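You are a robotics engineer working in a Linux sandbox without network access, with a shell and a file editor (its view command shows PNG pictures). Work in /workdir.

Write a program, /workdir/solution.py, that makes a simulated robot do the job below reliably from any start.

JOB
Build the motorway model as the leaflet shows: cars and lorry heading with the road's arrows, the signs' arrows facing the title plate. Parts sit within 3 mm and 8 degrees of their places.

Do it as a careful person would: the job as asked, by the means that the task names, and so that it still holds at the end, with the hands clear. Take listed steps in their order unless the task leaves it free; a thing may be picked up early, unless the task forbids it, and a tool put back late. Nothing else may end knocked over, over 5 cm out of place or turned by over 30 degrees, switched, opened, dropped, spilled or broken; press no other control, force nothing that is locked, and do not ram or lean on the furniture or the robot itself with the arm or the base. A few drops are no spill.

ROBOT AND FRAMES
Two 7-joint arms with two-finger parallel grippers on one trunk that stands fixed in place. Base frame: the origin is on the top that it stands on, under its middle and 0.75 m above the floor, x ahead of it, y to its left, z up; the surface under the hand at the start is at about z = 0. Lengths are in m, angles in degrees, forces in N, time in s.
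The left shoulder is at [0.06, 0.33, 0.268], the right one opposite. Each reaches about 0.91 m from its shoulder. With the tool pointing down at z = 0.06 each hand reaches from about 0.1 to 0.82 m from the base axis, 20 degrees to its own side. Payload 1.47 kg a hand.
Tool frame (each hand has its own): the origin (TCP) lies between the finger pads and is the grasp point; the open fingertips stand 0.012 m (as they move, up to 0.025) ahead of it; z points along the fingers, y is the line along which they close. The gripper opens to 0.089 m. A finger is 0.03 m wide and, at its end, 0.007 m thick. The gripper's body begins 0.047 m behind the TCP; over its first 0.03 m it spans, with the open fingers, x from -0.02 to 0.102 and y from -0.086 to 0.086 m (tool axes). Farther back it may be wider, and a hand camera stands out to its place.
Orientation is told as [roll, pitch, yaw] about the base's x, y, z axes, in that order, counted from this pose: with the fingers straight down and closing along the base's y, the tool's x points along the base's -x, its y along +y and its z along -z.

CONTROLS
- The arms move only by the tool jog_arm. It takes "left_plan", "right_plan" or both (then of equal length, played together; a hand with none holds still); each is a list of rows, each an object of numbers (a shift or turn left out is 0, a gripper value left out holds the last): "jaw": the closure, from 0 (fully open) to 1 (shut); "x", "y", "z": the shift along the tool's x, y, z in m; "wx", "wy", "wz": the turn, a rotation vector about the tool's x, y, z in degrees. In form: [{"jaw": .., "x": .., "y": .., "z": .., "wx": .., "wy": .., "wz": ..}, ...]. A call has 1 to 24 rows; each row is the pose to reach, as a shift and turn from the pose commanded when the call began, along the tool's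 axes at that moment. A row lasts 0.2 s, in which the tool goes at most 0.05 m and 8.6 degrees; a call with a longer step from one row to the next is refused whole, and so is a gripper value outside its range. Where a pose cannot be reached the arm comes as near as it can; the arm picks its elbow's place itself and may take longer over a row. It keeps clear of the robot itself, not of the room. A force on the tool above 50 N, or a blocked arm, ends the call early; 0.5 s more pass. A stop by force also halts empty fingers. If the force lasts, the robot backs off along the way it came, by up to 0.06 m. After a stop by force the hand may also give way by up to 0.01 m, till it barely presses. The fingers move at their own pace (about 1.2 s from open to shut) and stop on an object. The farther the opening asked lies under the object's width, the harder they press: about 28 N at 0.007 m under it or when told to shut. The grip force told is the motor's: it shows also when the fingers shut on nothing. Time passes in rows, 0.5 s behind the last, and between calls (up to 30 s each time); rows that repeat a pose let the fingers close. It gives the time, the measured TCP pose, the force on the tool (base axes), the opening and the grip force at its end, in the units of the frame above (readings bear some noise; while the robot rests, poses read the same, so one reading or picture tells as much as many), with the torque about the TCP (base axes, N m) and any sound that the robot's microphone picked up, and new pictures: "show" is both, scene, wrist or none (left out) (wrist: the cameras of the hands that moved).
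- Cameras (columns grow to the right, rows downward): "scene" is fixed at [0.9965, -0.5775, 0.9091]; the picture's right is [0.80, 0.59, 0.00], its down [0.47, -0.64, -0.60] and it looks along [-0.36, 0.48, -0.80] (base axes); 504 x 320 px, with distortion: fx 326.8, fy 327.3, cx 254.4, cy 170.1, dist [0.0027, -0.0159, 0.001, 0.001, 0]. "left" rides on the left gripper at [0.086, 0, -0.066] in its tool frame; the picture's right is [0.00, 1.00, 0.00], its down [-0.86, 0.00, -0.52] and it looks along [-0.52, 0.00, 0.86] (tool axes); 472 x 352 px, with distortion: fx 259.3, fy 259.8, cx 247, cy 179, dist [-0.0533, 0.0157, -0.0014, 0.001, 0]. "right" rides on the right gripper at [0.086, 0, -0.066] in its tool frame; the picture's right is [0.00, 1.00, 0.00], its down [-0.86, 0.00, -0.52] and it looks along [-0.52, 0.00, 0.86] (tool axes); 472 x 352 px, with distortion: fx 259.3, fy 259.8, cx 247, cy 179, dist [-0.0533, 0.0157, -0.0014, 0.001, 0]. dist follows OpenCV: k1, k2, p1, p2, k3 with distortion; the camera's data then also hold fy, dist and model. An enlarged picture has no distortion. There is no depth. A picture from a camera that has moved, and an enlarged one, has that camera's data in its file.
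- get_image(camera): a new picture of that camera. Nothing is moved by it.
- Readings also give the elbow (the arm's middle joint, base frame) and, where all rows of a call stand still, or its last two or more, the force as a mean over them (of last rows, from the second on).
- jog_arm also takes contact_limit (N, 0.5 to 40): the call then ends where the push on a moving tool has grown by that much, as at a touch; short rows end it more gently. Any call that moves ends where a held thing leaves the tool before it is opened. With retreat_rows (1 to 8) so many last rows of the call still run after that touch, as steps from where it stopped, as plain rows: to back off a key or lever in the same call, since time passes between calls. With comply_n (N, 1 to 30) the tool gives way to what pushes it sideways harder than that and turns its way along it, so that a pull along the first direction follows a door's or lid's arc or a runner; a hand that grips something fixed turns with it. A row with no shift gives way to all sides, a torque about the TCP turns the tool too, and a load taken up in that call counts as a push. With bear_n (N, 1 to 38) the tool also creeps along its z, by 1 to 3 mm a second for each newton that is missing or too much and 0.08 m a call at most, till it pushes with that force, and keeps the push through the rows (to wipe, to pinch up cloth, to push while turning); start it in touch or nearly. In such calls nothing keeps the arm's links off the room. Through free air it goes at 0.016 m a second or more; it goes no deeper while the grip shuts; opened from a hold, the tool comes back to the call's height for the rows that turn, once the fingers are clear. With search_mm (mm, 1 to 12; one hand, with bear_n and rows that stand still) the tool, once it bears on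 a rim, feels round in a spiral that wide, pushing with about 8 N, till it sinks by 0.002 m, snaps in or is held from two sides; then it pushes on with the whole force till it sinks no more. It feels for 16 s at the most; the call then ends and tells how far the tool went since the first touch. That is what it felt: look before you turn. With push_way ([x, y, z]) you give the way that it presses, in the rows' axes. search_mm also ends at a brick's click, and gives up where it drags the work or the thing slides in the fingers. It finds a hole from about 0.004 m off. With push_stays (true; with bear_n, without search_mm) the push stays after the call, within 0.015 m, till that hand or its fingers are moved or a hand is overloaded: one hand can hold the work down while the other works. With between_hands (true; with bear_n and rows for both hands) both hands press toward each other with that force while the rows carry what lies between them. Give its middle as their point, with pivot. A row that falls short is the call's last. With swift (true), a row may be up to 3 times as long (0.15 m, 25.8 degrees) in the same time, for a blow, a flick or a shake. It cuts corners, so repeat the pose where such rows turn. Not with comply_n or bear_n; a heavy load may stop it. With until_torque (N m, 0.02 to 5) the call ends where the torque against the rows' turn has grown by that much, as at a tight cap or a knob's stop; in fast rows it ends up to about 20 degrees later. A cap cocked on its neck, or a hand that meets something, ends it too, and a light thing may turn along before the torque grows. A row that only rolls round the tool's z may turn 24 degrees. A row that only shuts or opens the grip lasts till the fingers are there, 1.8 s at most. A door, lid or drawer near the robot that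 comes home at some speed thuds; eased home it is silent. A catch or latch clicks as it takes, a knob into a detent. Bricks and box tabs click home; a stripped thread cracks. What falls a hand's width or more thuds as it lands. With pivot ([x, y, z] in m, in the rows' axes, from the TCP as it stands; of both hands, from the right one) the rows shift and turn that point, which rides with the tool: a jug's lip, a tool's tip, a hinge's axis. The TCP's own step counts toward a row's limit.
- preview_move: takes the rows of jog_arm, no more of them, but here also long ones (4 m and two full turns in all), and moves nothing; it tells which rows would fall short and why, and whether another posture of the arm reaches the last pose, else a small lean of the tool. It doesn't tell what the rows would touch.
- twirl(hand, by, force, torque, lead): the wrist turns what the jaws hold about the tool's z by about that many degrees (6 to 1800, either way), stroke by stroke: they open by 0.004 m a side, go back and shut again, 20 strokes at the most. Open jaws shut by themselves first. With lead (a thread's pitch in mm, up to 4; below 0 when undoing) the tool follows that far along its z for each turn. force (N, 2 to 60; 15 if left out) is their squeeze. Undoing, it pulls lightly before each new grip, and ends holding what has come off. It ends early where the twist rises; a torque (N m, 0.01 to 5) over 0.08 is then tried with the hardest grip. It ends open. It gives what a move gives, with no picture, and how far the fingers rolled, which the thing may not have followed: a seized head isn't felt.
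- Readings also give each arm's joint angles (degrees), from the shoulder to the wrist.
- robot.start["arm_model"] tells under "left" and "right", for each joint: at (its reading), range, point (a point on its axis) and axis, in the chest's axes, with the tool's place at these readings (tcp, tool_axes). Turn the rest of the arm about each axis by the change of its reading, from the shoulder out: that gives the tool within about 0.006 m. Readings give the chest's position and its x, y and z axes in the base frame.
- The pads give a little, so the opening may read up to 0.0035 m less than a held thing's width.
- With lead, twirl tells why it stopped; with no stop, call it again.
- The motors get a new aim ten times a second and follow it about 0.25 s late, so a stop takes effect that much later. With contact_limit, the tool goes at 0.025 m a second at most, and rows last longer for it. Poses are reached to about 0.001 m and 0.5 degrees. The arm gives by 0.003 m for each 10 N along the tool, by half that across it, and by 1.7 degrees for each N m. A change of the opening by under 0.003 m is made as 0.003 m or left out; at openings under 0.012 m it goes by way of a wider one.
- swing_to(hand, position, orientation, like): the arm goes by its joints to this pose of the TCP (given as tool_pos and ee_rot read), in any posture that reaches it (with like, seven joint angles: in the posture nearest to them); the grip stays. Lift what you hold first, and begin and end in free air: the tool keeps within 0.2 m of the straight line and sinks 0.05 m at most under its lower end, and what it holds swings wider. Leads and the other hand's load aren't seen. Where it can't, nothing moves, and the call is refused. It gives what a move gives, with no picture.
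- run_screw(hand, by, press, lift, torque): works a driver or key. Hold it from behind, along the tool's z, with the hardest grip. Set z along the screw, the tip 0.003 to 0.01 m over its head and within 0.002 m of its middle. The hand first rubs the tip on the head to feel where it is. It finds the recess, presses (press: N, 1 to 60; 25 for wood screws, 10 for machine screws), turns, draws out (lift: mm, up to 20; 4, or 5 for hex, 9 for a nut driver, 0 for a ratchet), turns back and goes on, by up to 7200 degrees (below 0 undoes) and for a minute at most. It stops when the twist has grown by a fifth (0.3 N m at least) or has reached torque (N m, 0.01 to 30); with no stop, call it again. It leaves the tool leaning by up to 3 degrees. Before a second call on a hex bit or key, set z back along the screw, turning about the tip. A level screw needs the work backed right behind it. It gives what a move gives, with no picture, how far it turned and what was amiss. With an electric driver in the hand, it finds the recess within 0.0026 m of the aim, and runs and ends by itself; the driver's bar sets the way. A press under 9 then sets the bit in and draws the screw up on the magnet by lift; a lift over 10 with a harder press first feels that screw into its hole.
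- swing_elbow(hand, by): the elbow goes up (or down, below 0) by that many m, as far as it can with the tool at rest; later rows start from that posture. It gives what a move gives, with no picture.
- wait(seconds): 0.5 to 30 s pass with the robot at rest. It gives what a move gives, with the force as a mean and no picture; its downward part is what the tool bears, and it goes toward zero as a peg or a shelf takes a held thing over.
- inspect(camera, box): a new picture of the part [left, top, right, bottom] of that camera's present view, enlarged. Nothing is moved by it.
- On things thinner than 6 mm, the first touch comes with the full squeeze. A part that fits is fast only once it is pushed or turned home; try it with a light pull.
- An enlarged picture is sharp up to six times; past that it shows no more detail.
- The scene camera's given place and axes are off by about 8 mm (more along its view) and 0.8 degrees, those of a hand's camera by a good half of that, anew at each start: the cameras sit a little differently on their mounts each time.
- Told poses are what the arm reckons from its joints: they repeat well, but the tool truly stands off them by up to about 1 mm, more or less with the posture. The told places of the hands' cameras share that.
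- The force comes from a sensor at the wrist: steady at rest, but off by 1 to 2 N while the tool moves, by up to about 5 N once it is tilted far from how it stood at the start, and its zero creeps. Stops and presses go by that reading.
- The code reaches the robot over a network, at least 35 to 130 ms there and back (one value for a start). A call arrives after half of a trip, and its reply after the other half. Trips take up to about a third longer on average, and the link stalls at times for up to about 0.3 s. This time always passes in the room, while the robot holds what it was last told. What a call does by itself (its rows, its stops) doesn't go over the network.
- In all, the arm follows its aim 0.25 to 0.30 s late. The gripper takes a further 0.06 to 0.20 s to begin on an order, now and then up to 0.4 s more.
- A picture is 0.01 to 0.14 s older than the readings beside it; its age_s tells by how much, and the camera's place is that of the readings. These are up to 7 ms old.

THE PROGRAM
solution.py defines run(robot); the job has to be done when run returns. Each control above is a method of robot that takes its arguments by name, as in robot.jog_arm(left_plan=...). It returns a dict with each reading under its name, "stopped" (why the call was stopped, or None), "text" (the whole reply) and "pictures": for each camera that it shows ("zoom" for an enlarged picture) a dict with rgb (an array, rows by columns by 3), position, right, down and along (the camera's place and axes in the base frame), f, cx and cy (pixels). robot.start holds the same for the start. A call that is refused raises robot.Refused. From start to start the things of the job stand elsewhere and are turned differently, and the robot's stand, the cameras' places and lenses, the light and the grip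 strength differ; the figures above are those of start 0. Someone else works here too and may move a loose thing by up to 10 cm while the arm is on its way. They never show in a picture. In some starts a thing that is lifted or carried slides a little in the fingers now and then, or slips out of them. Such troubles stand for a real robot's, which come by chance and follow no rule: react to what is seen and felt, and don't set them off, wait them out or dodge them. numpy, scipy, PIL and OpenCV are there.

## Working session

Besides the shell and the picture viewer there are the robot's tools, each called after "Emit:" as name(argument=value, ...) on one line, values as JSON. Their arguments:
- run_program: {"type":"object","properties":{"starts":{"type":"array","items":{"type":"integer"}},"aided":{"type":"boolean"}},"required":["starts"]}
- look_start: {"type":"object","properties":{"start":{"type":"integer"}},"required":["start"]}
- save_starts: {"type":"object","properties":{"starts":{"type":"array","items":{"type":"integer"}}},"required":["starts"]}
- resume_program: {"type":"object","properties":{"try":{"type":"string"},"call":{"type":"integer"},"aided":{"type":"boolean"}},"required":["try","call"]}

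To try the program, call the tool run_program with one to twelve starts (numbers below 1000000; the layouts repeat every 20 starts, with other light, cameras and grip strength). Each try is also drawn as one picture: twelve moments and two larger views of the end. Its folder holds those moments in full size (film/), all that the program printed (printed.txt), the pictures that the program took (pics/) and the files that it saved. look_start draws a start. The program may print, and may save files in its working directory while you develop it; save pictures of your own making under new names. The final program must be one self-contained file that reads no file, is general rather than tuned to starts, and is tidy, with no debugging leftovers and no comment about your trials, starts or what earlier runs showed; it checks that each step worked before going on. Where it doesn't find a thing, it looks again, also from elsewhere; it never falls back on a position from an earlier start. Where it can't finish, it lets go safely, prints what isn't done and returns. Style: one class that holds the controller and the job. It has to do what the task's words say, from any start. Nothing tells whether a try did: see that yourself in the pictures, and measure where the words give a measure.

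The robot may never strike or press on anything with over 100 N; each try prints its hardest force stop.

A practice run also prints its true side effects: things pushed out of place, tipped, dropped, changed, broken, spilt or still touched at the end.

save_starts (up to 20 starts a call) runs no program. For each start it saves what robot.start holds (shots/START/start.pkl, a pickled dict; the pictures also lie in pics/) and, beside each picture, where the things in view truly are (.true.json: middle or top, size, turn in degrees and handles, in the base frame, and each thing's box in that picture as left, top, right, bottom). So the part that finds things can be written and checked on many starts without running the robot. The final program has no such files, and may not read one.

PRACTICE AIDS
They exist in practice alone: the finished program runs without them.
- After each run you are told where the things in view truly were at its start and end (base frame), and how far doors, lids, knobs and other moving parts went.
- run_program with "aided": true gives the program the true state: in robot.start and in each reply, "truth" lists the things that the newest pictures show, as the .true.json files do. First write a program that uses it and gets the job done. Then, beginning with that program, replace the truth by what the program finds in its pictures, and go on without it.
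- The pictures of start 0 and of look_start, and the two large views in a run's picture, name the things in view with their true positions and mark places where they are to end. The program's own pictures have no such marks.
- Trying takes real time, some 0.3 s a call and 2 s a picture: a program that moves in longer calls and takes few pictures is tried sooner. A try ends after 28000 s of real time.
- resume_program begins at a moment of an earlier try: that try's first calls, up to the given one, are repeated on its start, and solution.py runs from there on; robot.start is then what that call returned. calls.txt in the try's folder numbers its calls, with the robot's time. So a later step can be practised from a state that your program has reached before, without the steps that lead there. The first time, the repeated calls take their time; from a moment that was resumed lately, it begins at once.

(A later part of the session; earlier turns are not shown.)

```bash
cd /workdir && ls && wc -l src/* && cat devcfg.py mk.sh
```

```text
basefit0.pkl
basefit1.pkl
basefit2.pkl
cal.pkl
cl.py
cols_009_start20.pkl
cols_009_start23.pkl
colstat.pkl
colstat.py
dev.py
devcfg.py
errs.py
ex1.py
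ex2.py
exlib.py
f3.txt
f4.txt
f5.txt
fake.py
fitbase.py
fitbase2.py
fitparts.py
fk
geo.py
leaves.pkl
mk.sh
mont.py
o1.txt
o2.txt
old1
old2
parts.pkl
pics
probe_tail.py
runs
shots
snap
solution.py
src
start0
t1.py
t2.py
t3.py
t_arm.py
t_b3.py
t_beam.py
t_beam2.py
t_big.py
t_car.py
t_col.py
t_col2.py
t_drift.py
t_hull.py
t_ik.py
t_leaf.py
t_mark.py
t_scene.py
t_search.py
t_sh.py
t_tree.py
t_tw.py
t_wrap.py
tail.py
truth.py
v
vw.py
   240 src/a_geom.py
   164 src/b_shapes.py
   170 src/c_vision.py
   251 src/d_search.py
   237 src/e_arms.py
   930 src/f_builder.py
  1992 total
MAX_SETBACKS=12; MAX_REAL=3000; EXTRA=1
ONLY={}
#!/bin/bash
# mk.sh dev  -> with logging wrapper ; mk.sh -> final
cd /workdir
if [ "$1" = dev ]; then cat src/*.py tail.py devcfg.py > solution.py; else cat src/*.py > solution.py; fi
python3 -c "import ast,sys; ast.parse(open('solution.py').read())" && wc -l solution.py
```

```bash
cd /workdir && sed -n 1,520p src/f_builder.py
```

```text
# ---------------------------------------------------------------- the job

MAT_TOP, BASE_TOP = 0.006, 0.022
OVER_PARTS, OVER_ALL = 0.11, 0.31  # heights that clear any loose part, and anything on the bench
FOUND, CERTAIN = 0.36, 0.47  # scores at which a fit is believed, and believed without a search
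SEARCH_STEP = 0.004
SEARCH_REACH = (0.12, 0.3) + (2.0,) * 5  # how far from its last place a lost part is sought, in turn
TRIES = 14  # moves that one place may take
PRESS = 9.0  # enough to push a part home, too little to drag the base along
BENCH_DEPTH = 0.7  # how far back from the middle of the mat there is room for the elbows
LEAFLET_BULK = np.array([[(-0.212, 0.0, -0.15), (0.212, 0.304, 0.0)]])  # the board and its stand
OPEN_BENCH = np.array([[(-0.2, -0.48, -1.0), (0.42, 0.48, 1.0)]])  # round the mat, in its axes


class Builder:
    """The two arms, what is known about the bench, and the job.

    A step that goes wrong raises InterruptedError and is planned afresh from what is then seen;
    RuntimeError ends the job."""

    def __init__(self, robot):
        self.robot = robot
        self.arms = [arm_model(robot.start, name) for name in HANDS]
        self.read(robot.start)
        kinds = kit()
        self.places = [Record(name=name, pose=shift(x * MM, y * MM, z * MM) @ turn("z", angle),
                              part=None, tries=0) for step in STEPS for name, x, y, z, angle in step]
        self.parts = [Record(name=place.name, kind=kinds[place.name], shape=kinds[place.name].shape,
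                             pose=None, last=None, place=None, sure=False, since=0, searches=2,
                             stagings=0) for place in self.places]
        self.base = Record(shape=model_base([]), rest=shift(z=BASE_TOP), pose=None,
                           pegged=model_base(base_pegs()), pegs=build(base_pegs()))
        self.mat = Record(shape=work_mat(), rest=shift(z=MAT_TOP), pose=None)
        self.leaflet = Record(shape=leaflet(), pose=None)
        self.leaflet.rest = turn("z", 90) @ resting(self.leaflet.shape, turn("x", 60))
        self.covariance = np.kron(np.eye(3), doubt(6, 0.6))  # of the base and the two lenses
        self.views, self.pictures = [], 0
        self.mirages = []  # the names and middles of finds that a closer look did not bear out
        self.lowest = OVER_ALL

    def run(self):
        try:
            self.get_bearings()
            while place := self.next_place():
                place.tries += 1
                if place.tries > TRIES:
                    raise RuntimeError(f"the {place.name} does not get to its place")
                self.attempt(self.work_on, place)
        except RuntimeError as trouble:
            print("Giving up:", trouble)
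        self.finish()

    def attempt(self, step, *arguments):
        try:
            step(*arguments)
            return True
        except (InterruptedError, ValueError, self.robot.Refused) as trouble:
            print("Setback:", trouble)
            return False

    def insist(self, step, *arguments):
        if not any(self.attempt(step, *arguments) for _ in range(4)):
            raise RuntimeError(f"cannot {step.__name__.replace('_', ' ')}")

    def next_place(self):
        """The first empty place; the finished model is looked over before there is none."""
        if all(place.part for place in self.places):
            self.insist(self.look_model_over)
        for place in self.places[::-1]:
            if place.part and not place.part.sure and not self.holder():
                self.attempt(self.check_seat, place.part)
        return next((place for place in self.places if not place.part), None)

    def work_on(self, place):
        """One move towards filling a place."""
        if not self.holder():
            self.find_missing(place)
            for part in self.loose():
                if part.name == place.name and not part.sure:
                    self.identify(part)
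        move = self.plan(place)
        if not move.arm:
            if self.holder():
                self.put_aside(self.holder())
            raise InterruptedError(f"no way to bring a {place.name}")
        if not move.arm.load:
            self.pick(move)
        if move.place:
            self.put_in_place(move)
        else:
            self.put_down(move)

    def finish(self):
        """Lets go of what is held, clears the hands and tells what is not done."""
        for _ in range(3):
            if self.holder():
                self.attempt(self.put_aside, self.holder())
        if self.mat.pose is not None:
            for arm in self.arms * 2:
                self.attempt(self.park, arm)
        empty = [place.name for place in self.places if not place.part]
        print("Not in place: " + ", ".join(empty) if empty else "The model is built.")

    # ------------------------------------------------------------ what is known

    def holder(self):
        return next((arm for arm in self.arms if arm.load), None)

    def standing(self, but=None):
        return [part for part in self.parts if part.pose is not None and part is not but]

    def loose(self):
        return [part for part in self.standing() if not part.place]

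    def missing(self):
        return [part for part in self.parts
                if part.pose is None and all(arm.load is not part for arm in self.arms)]

    def take_off_map(self, part):
        """Notes that a loose part is no longer where it stood."""
        part.last, part.pose, part.searches = part.pose, None, 0

    def set_base(self, pose):
        """Notes where the base is, and so the parts on it."""
        for part in self.standing():
            if part.place:
                part.pose = pose @ inverse(self.base.pose) @ part.pose
        self.base.pose = pose

    def floor(self, points):
        """The height of the base, the mat or the bench under each point."""
        height = np.zeros(points.shape[:-1])
        for thing in (self.mat, self.base):
            over = np.abs(carry(inverse(thing.pose), points)[..., :2]) < thing.shape.size[:2] / 2
            height[over.all(-1)] = thing.rest[2, 3]
        return height

    def obstacles(self, but=None):
        return [(thing.shape, thing.pose) for thing in (self.leaflet, *self.standing(but))
                if thing.pose is not None]

    # ------------------------------------------------------------ moving

    def read(self, reply):
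        """Takes in the readings; tells why the call was stopped, if it was."""
        for arm in self.arms:
            turned = Rotation.from_euler("xyz", reply[f"{arm.name}_ee_rot"], degrees=True)
            arm.pose = frame(reply[f"{arm.name}_tool_pos"], turned.as_matrix()) @ DOWN
            arm.joints = np.radians(reply[f"{arm.name}_joint angles"])
            arm.opening = reply[f"{arm.name}_grip_width"]
        return reply["stopped"]

    def arrive(self, arm, target, reply):
        """Takes in the reply to a move, and notes the aim from which the next rows count."""
        stopped = self.read(reply)
        distance, angle = apart(target, arm.pose)
        there = not stopped and distance < 2 * MM and angle < 1.5
        arm.aim = nudged(target, 0.35 * offset(target, arm.pose)) if there else arm.pose
        return stopped

    def play(self, arm, rows, **options):
        return self.robot.jog_arm(**{f"{arm.name}_plan": rows}, **options)

    def jog(self, arm, poses, stride=0.04, **options):
        """Leads the tool through some poses; tells why it was stopped, if it was."""
        steps = in_steps(arm.aim, poses, stride)
        for some in np.split(steps, range(23, len(steps), 23)):
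            rows = offset(arm.aim, some) * np.repeat([1, 180 / np.pi], 3)
            rows = [dict(zip(("x", "y", "z", "wx", "wy", "wz"), row)) for row in rows.tolist()]
            if stopped := self.arrive(arm, some[-1], self.play(arm, rows, **options)):
                return stopped
        return None

    def swing(self, arm, way):
        """Follows rows of joint angles; tells why it was stopped, if it was."""
        tools = forward(arm, way)[0]
        turned = Rotation.from_matrix((tools[-1] @ DOWN)[:3, :3]).as_euler("xyz", degrees=True)
        try:
            return self.arrive(arm, tools[-1], self.robot.swing_to(
                hand=arm.name, position=tools[-1, :3, 3].tolist(), orientation=turned.tolist(),
                like=np.degrees(way[-1]).tolist()))
        except self.robot.Refused as refusal:
            return self.jog(arm, tools) if np.ptp(way[:, 2]) < 0.3 else str(refusal)

    def open_to(self, arm, opening):
        if abs(arm.opening - opening) > 3 * MM:
            self.read(self.play(arm, [{"jaw": float(np.clip(1 - opening / FULL_OPENING, 0, 1))}]))

    def elbow_room(self, arm, joints):
        """The share of the wished distance from the wall and the leaflet that the arm's links keep.
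        Till the leaflet is found, the bracket of the upper arm has to point backwards."""
        balls = links(arm, joints)
        to_wall = balls[..., 0].min(1) - LINK_RADIUS - (self.mat.pose[0, 3] - BENCH_DEPTH)
        if self.leaflet.pose is None:
            return np.minimum(to_wall / 0.05, (50 - np.abs(np.degrees(joints[:, 0]) - 55)) / 10)
        to_board = box_gap(carry(inverse(self.leaflet.pose), balls), self.leaflet.shape.box).min(1)
        return np.minimum(to_wall / 0.05, (to_board - LINK_RADIUS) / 0.02)

    def posture(self, arm, tools):
        """Joint angles for tool poses, and their strain; the upper arm is twisted where it would
        else be cramped."""
        joints, strain = reach(arm, tools)
        cramp = np.where(np.isfinite(strain), shortfall(self.elbow_room(arm, joints)), 0)
        for twist, extra in TWISTS:
            rows = np.flatnonzero(cramp > extra)
            if len(rows):
                other, cost = reach(arm, tools[rows], twist=np.radians(twist))
                tight = extra + shortfall(self.elbow_room(arm, other))
                better = cost + tight < strain[rows] + cramp[rows]
                rows = rows[better]
                joints[rows], strain[rows], cramp[rows] = other[better], cost[better], tight[better]
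        return joints, strain + np.interp(-np.degrees(joints[:, 2]), (0, 50, 125), (0, 0.5, 1.5))

    def room(self, arm, tools, joints, boxes, wish, but=None):
        """The share of the wished distance from all things that the arm keeps at each pose. The
        load counts unless it is the part to leave out."""
        load = carry(tools, cargo(arm, but))
        points = np.concatenate([carry(tools, lattice(boxes)), load], 1)
        gaps = [box_gap(carry(inverse(thing.pose), points), thing.shape.box)
                for thing in (self.mat, self.base)]
        share = np.min(gaps + [points[..., 2]], axis=(0, 2)) / (wish - 5 * MM)
        if self.leaflet.pose is not None:
            gap = box_gap(carry(inverse(self.leaflet.pose), points), LEAFLET_BULK).min(1)
            share = np.min([share, gap / (wish + 0.02), self.elbow_room(arm, joints)], axis=0)
        things = [(part.shape, part.pose) for part in self.standing(but)]
        for shape, pose in things + [(self.base.pegs, self.base.pose)]:
            seen = inverse(tools) @ pose
            near = gripper_gap(middle_of(shape, seen), boxes) < np.linalg.norm(shape.size) / 2 + wish
            if near.any():
                gap = gripper_gap(carry(seen[near], shape.cloud), boxes).min(1)
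                share[near] = np.minimum(share[near], gap / wish)
            gap = box_gap(carry(inverse(pose), load), shape.box).min(1, initial=np.inf)
            share = np.minimum(share, gap / wish)
        return share

    def straying(self, tools, boxes):
        """How far the gripper gets from the mat while it is low, to where other things may stand."""
        points = carry(tools, lattice(boxes[5:])[::3])
        beyond = box_gap(carry(inverse(self.mat.pose), points), OPEN_BENCH)
        return np.minimum(beyond, np.maximum(OVER_ALL - points[..., 2], 0)).max(1)

    def hardship(self, arm, tools, boxes, wish, but=None, back=0.0, near=None):
        """The cost of each tool pose, infinite if it cannot be taken or drawn back from so far,
        and its joint angles, which may have to be near some others."""
        joints, cost = self.posture(arm, tools) if near is None else reach(arm, tools, near)
        if back:
            drawn, strain = reach(arm, tools @ shift(z=-back), joints)
            cost += 0.5 * strain + np.abs(drawn - joints)[:, 4] ** 2 * 8
        for failed in arm.failures:
            distance, angle = apart(failed, tools)
            cost += 4 * np.exp(-(distance / 0.12) ** 2 - (angle / 25) ** 2)
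        fine = np.flatnonzero(np.isfinite(cost))
        if len(fine):
            share = self.room(arm, tools[fine], joints[fine], boxes, wish, but)
            cost[fine] += (np.where(share > 0.25, shortfall(share), np.inf)
                           + (self.straying(tools[fine], boxes) / 0.06) ** 2)
        return cost, joints

    def effort(self, arm, tools):
        """The cost of being at each of some poses in free air, and its joint angles."""
        boxes = gripper(arm.opening)
        cost, joints = self.hardship(arm, tools, boxes, 0.03)
        cost[(tools[:, 2, 3] < self.lowest + 0.02) | (self.straying(tools, boxes) > 0.02)] = np.inf
        return cost + 10 * shortfall(self.elbow_room(arm, joints)), joints

    def easiest(self, arms, tools, costs):
        """The arm and the index of the tool pose for which the costs and the effort are least."""
        cheap, totals = np.argsort(costs)[:400], []
        for arm in arms:
            effort, joints = self.effort(arm, tools[cheap])
            totals.append(costs[cheap] + effort + 0.2 * np.abs(joints - arm.joints).max(1) + arm.parked)
        if not np.isfinite(np.min(totals)):
            raise InterruptedError("no pose to go to")
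        which, best = np.unravel_index(np.argmin(totals), np.shape(totals))
        return arms[which], cheap[best]

    def ascent(self, arm, pose, joints, level):
        """The best way from a pose up to where all that the arm carries is above a level: straight
        up, or bending in towards the shoulder."""
        boxes = gripper(arm.opening)
        rise = max(level - carry(pose, np.r_[lattice(boxes), cargo(arm)])[:, 2].min(), 0)
        inward = unit((arm.points[0] - pose[:3, 3]) * [1, 1, 0])
        done = np.linspace(0, 1, 3 + int(rise / 0.03))[1:, None]
        best = Record(cost=np.inf)
        for pull in (0, 0.06, 0.14, 0.24):
            if best.cost > 6 * pull:
                tools = frame(rise * UP * done * (2 - done) + pull * inward * done ** 2) @ pose
                way, strain = reach(arm, tools, joints)
                share = self.room(arm, tools, way, boxes, 0.01)
                cost = (6 * pull + strain.max() ** 0.5 + shortfall(share).mean()
                        + 2 * np.abs(way - joints)[:, 4].max() ** 2)
                if cost < best.cost:
                    best = Record(cost=cost, tools=tools if rise + pull > 0.004 else [], joints=way[-1])
        return best

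    def route(self, arm, goal, joints):
        """The lowest good way to a pose with its joint angles: an ascent, a swing and a descent."""
        boxes = gripper(arm.opening)
        allowed = self.straying(np.array([arm.pose, goal]), boxes).max() + 0.02
        best = Record(cost=np.inf)
        for level in np.arange(self.lowest, 0.42, 0.055):
            if best.cost < 8 * level:
                break
            up, down = self.ascent(arm, arm.pose, arm.joints, level), self.ascent(arm, goal, joints, level)
            if up.cost + down.cost < best.cost:
                way = np.linspace(up.joints, down.joints, 3 + int(np.abs(up.joints - down.joints).max() / 0.1))
                tools = forward(arm, way)[0]
                share = self.room(arm, tools, way, boxes, 0.03)
                cost = (8 * level + up.cost + down.cost + 5 * shortfall(share.min())
                        + (max(self.straying(tools, boxes).max() - allowed, 0) / 0.02) ** 2)
                if cost < best.cost and share.min() > min(0.45, share[0], share[-1]) - 0.05:
                    best = Record(cost=cost, up=up.tools, way=way, down=down.tools)
        return best

    def travel(self, arm, goal, onward=None):
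        """Takes the tool to a pose, with the other arm out of the way. The arm takes the posture
        that suits the pose to which it is to go on."""
        for other in self.arms:
            if other is not arm:
                self.park(other)
        arm.parked = False
        self.move_to(arm, goal, goal if onward is None else onward)

    def move_to(self, arm, goal, onward):
        joints = reach(arm, goal[None], self.posture(arm, onward[None])[0])[0][0]
        route = self.route(arm, goal, joints)
        stopped = "no free way"
        if np.isfinite(route.cost):
            stopped = self.jog(arm, route.up) if len(route.up) else None
            if not stopped and len(route.up) and np.abs(arm.joints - route.way[0]).max() > 0.4:
                return self.move_to(arm, goal, onward)
            for way in np.array_split(route.way, 1 + int(np.ptp(route.way[:, 0]) / 1.3)):
                stopped = stopped or self.swing(arm, way)
            if np.abs(arm.joints - route.way[-1]).max() > 0.8:
                stopped = stopped or "it took another posture"
            if len(route.down):
                stopped = stopped or self.jog(arm, [*route.down[-2::-1], goal])
        distance, angle = apart(arm.pose, goal)
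        if stopped or distance > 0.008 or angle > 4:
            if arm.load:
                self.check_load(arm, self.picture(arm))
            arm.failures.append(onward)
            raise InterruptedError(f"the {arm.name} arm did not get there: {stopped or 'it fell short'}")

    def park(self, arm):
        """Puts the hand high up on its own side."""
        if not arm.parked:
            outward = turn("z", np.array([50, 30, 10]) * np.sign(arm.points[0, 1]))[:, None]
            tools = frame(arm.points[0]) @ outward @ shift(0.3, 0, 0.16) @ turn("z", range(0, 360, 15))
            tools = tools.reshape(-1, 4, 4) @ DOWN
            best = tools[self.easiest([arm], tools, np.repeat([0, 0.7, 2], 24))[1]]
            self.move_to(arm, best, best)
            arm.parked = True

    # ------------------------------------------------------------ looking

    def picture(self, arm, zoom=1.0):
        """A view from the hand's camera, once the arm is at rest."""
        self.read(self.robot.wait(seconds=0.5))
        middle = np.array(self.robot.start["pictures"][arm.name]["rgb"].shape[1::-1]) / 2
        box = np.r_[middle - middle / zoom, middle + middle / zoom].tolist()
        reply = (self.robot.inspect(camera=arm.name, box=box) if zoom > 1 else
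                 self.robot.get_image(camera=arm.name))
        view = develop(reply["pictures"]["zoom" if zoom > 1 else arm.name])
        view.arm, view.tool, view.number = arm, arm.pose, self.pictures
        view.pose = arm.pose @ arm.mount @ arm.lens
        view.blockers = [(fingers(round(arm.opening / MM)), arm.pose)]
        if arm.load:
            view.blockers.append((arm.load.shape, arm.pose @ arm.held))
        for older in self.views:
            older.maps.clear()
        self.views, self.pictures = self.views[-39:] + [view], self.pictures + 1
        return view

    def staged(self, view, but=None):
        """The view with all that is known to stand in it, but one part."""
        return with_blockers(view, view.blockers + self.obstacles(but))

    def look(self, arms, tools, costs, zoom):
        """A view from the cheapest of some tool poses."""
        arm, best = self.easiest(arms, tools, costs)
        self.travel(arm, tools[best])
        return self.picture(arm, zoom)

    def look_at(self, part, normals):
        """A close view of a part, as square as may be onto a face with one of these normals."""
        middle = middle_of(part.shape, part.pose)
        tools = np.concatenate([viewpoints(middle, distance, (10, 35, 50)) for distance in (0.2, 0.27)])
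        eyes = (tools @ shift(*CAMERA))[:, :3, 3]
        facing = (unit(eyes - middle) @ np.transpose(normals)).max(1)
        clear = unblocked(eyes, middle, self.obstacles(part)) & (facing > 0.45)
        costs = np.where(clear, 4 * (1 - facing) + self.likeness(tools) / 3, np.inf)
        return self.look(self.arms, tools, costs, 1.7)

    def likeness(self, tools):
        """A cost for seeing much the same as in the last few views."""
        cost = np.zeros(len(tools))
        for view in self.views[-3:]:
            distance, angle = apart(view.tool, tools)
            cost += 3 * np.maximum(1 - angle / 110, 0) * (distance < 0.4)
        return cost

    def get_bearings(self):
        """Finds the base, the mat and the leaflet, and how the cameras sit on the hands."""
        self.insist(self.scan_scene)
        self.insist(self.find_leaflet)
        for arm in sorted(self.arms, key=self.base_distance):
            for _ in range(4):
                self.insist(self.sight_base, arm)
        found = best_fit(self.leaflet.shape, [self.leaflet.pose], self.views, (10, 10, 3),
                         (0.2, 0.2, 3), (6, 4, 2))
        self.leaflet.pose = levelled(self.leaflet.rest, found.pose)
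        self.fit_mat([shift(x=x) for x in (0, 0.03, -0.03, 0.06, -0.06, 0.09, -0.09)])

    def base_distance(self, arm):
        return np.linalg.norm(arm.points[0] - self.base.pose[:3, 3])

    def scan_scene(self):
        """Rough places of the base and the mat from the scene camera."""
        reply = self.robot.get_image(camera="scene") if self.pictures else self.robot.start
        views, self.pictures = [develop(reply["pictures"]["scene"])], self.pictures + 1
        found = seek(self.base.shape, self.base.rest, 180, grid((0.52, 0, 0), (0.25, 0.6), 0.008), views, 0.008)
        if found.score < 0.25:
            raise InterruptedError("the scene camera does not show the base")
        self.base.pose = levelled(self.base.rest, found.pose)
        spots = grid(self.base.pose[:3, 3] * [1, 1, 0], (0.07, 0.15), 0.012)
        found = seek(self.mat.shape, turn("z", -20) @ self.mat.rest, 40, spots, views, 0.012)
        self.mat.pose = levelled(self.mat.rest, found.pose)

    def fit_mat(self, shifts):
        """Finds the mat's edges in the hands' views, setting out from some shifts of its pose."""
        found = best_fit(self.mat.shape, self.mat.pose @ np.array(shifts),
                         [self.staged(view) for view in self.views], (30, 30, 1), (0.1, 0.1, 4),
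                         (16, 10, 6, 3, 1.5))
        self.mat.pose = levelled(self.mat.rest, found.pose)

    def find_leaflet(self):
        """Looks back from high up for the leaflet, which stands behind the mat and faces it."""
        behind = (self.mat.pose @ shift(x=-0.3))[:3, 3] * [1, 1, 0]
        tools = viewpoints(behind + 0.13 * UP, 0.42, (20, 30, 40))
        backward = tools[:, :3, 0] @ self.mat.pose[:3, 0]
        view = self.look(self.arms, tools, self.likeness(tools) - 3 * backward ** 3, 1.0)
        found = seek(self.leaflet.shape, turn("z", heading(self.mat.pose) - 30) @ self.leaflet.rest, 60,
                     grid(behind, (0.12, 0.25), 0.01), [view], 0.01)
        if found.score < 0.25:
            raise InterruptedError("the leaflet is not to be seen")
        self.leaflet.pose, self.lowest = levelled(self.leaflet.rest, found.pose), OVER_PARTS

    def sight_base(self, arm):
        """Finds the base in a new view, and learns from it how the camera sits."""
        if not arm.load:
            self.open_to(arm, FULL_OPENING)
        middle = self.base.pose[:3, 3]
        tools = np.concatenate([viewpoints(middle, distance, (0, 15, 30, 45)) for distance in (0.28, 0.38)])
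        costs = self.likeness(tools) + 10 * np.linalg.norm(tools[:, :3, 3] - middle, axis=1)
        view = self.look([arm], tools, costs, 1.0)
        views = [self.staged(view)]
        rough = seek(self.base.shape, self.base.rest, 180, grid(middle * [1, 1, 0], 0.13, 0.007), views, 0.007)
        fits = [best_fit(self.base.pegged, [rough.pose @ way], views, 5, 1, (3, 2, 1, 0.5, 0.4))
                for way in turn("z", (0, 180))]
        if any(place.part for place in self.places):
            found = min(fits, key=lambda found: apart(self.base.pose, found.pose)[1])
        else:
            found = max(fits, key=lambda found: appraise(self.base.pegs, found.pose, views).edges)
        if found.support < 0.35:
            raise InterruptedError("the base is not to be seen")
        self.calibrate(view, found)

    def calibrate(self, view, found):
        """Updates the poses of the base and the lenses by a sighting, as a Kalman filter does."""
        lever = adjoint(inverse(found.pose) @ view.pose)
        slope = np.hstack([np.eye(6)] + [-lever * (arm is view.arm) for arm in self.arms])
        noise = np.linalg.inv(found.weights + np.eye(6)) + lever @ doubt(0.5, 0.05) @ lever.T
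        error = offset(self.base.pose, found.pose)
        spread = slope @ self.covariance @ slope.T + noise
        if error @ np.linalg.solve(spread, error) > 60 or self.covariance[2, 2] > MM ** 2:
            self.set_base(levelled(self.base.rest, found.pose))
            self.covariance[:6], self.covariance[:, :6] = 0, 0
            self.covariance[:6, :6] = doubt((30, 30, 0.2), (0.02, 0.02, 5))
            error, spread = offset(self.base.pose, found.pose), slope @ self.covariance @ slope.T + noise
        gain = np.linalg.solve(spread, slope @ self.covariance).T
        self.covariance -= gain @ spread @ gain.T
        steps = (gain @ error).reshape(3, 6)
        self.set_base(nudged(self.base.pose, steps[0]))
        for arm, step in zip(self.arms, steps[1:]):
            arm.lens = nudged(arm.lens, step)
        for older in self.views:
            older.pose = older.tool @ older.arm.mount @ older.arm.lens

    # ------------------------------------------------------------ finding the parts

    def bench_spots(self, parts, step):
        """Points on the floor where some missing parts may be."""
        spots = carry(self.mat.pose, grid((-0.05, 0, 0), (0.3, 0.66), step))
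        spots[:, 2] = self.floor(spots)
        likely = np.zeros(len(spots), bool)
        for part in parts:
            if part.last is None:
                likely |= (spots[:, 2] < BASE_TOP) | (part.searches > 3)
            else:
                distance = np.linalg.norm(spots[:, :2] - middle_of(part.shape, part.last)[:2], axis=1)
                likely |= distance < SEARCH_REACH[part.searches]
        return spots[likely & (box_gap(carry(inverse(self.leaflet.pose), spots), LEAFLET_BULK) > 0)]

    def survey(self, spots):
        """New views that show each spot, and those near the mat twice, as far as the arms get them."""
        first, looks = self.pictures, np.zeros(len(spots), int)
        near = box_gap(carry(inverse(self.mat.pose), spots), self.mat.shape.box) < 0.09
        earlier = np.array([view.tool for view in self.views])[:, None]
        for arm in sorted(self.arms, key=lambda arm: arm.parked):
            own = spots[:, 1] * arm.points[0, 1] >= 0
            if len(spots) < 200:
                own[:] = own.mean() >= 0.5
            if not own.any():
                continue
            self.open_to(arm, FULL_OPENING)
            targets = spots[own][np.unique(np.floor(spots[own] / 0.07), axis=0, return_index=True)[1]]
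            tools = viewpoints(targets, 0.35, (0, 14, 28), 30)
```

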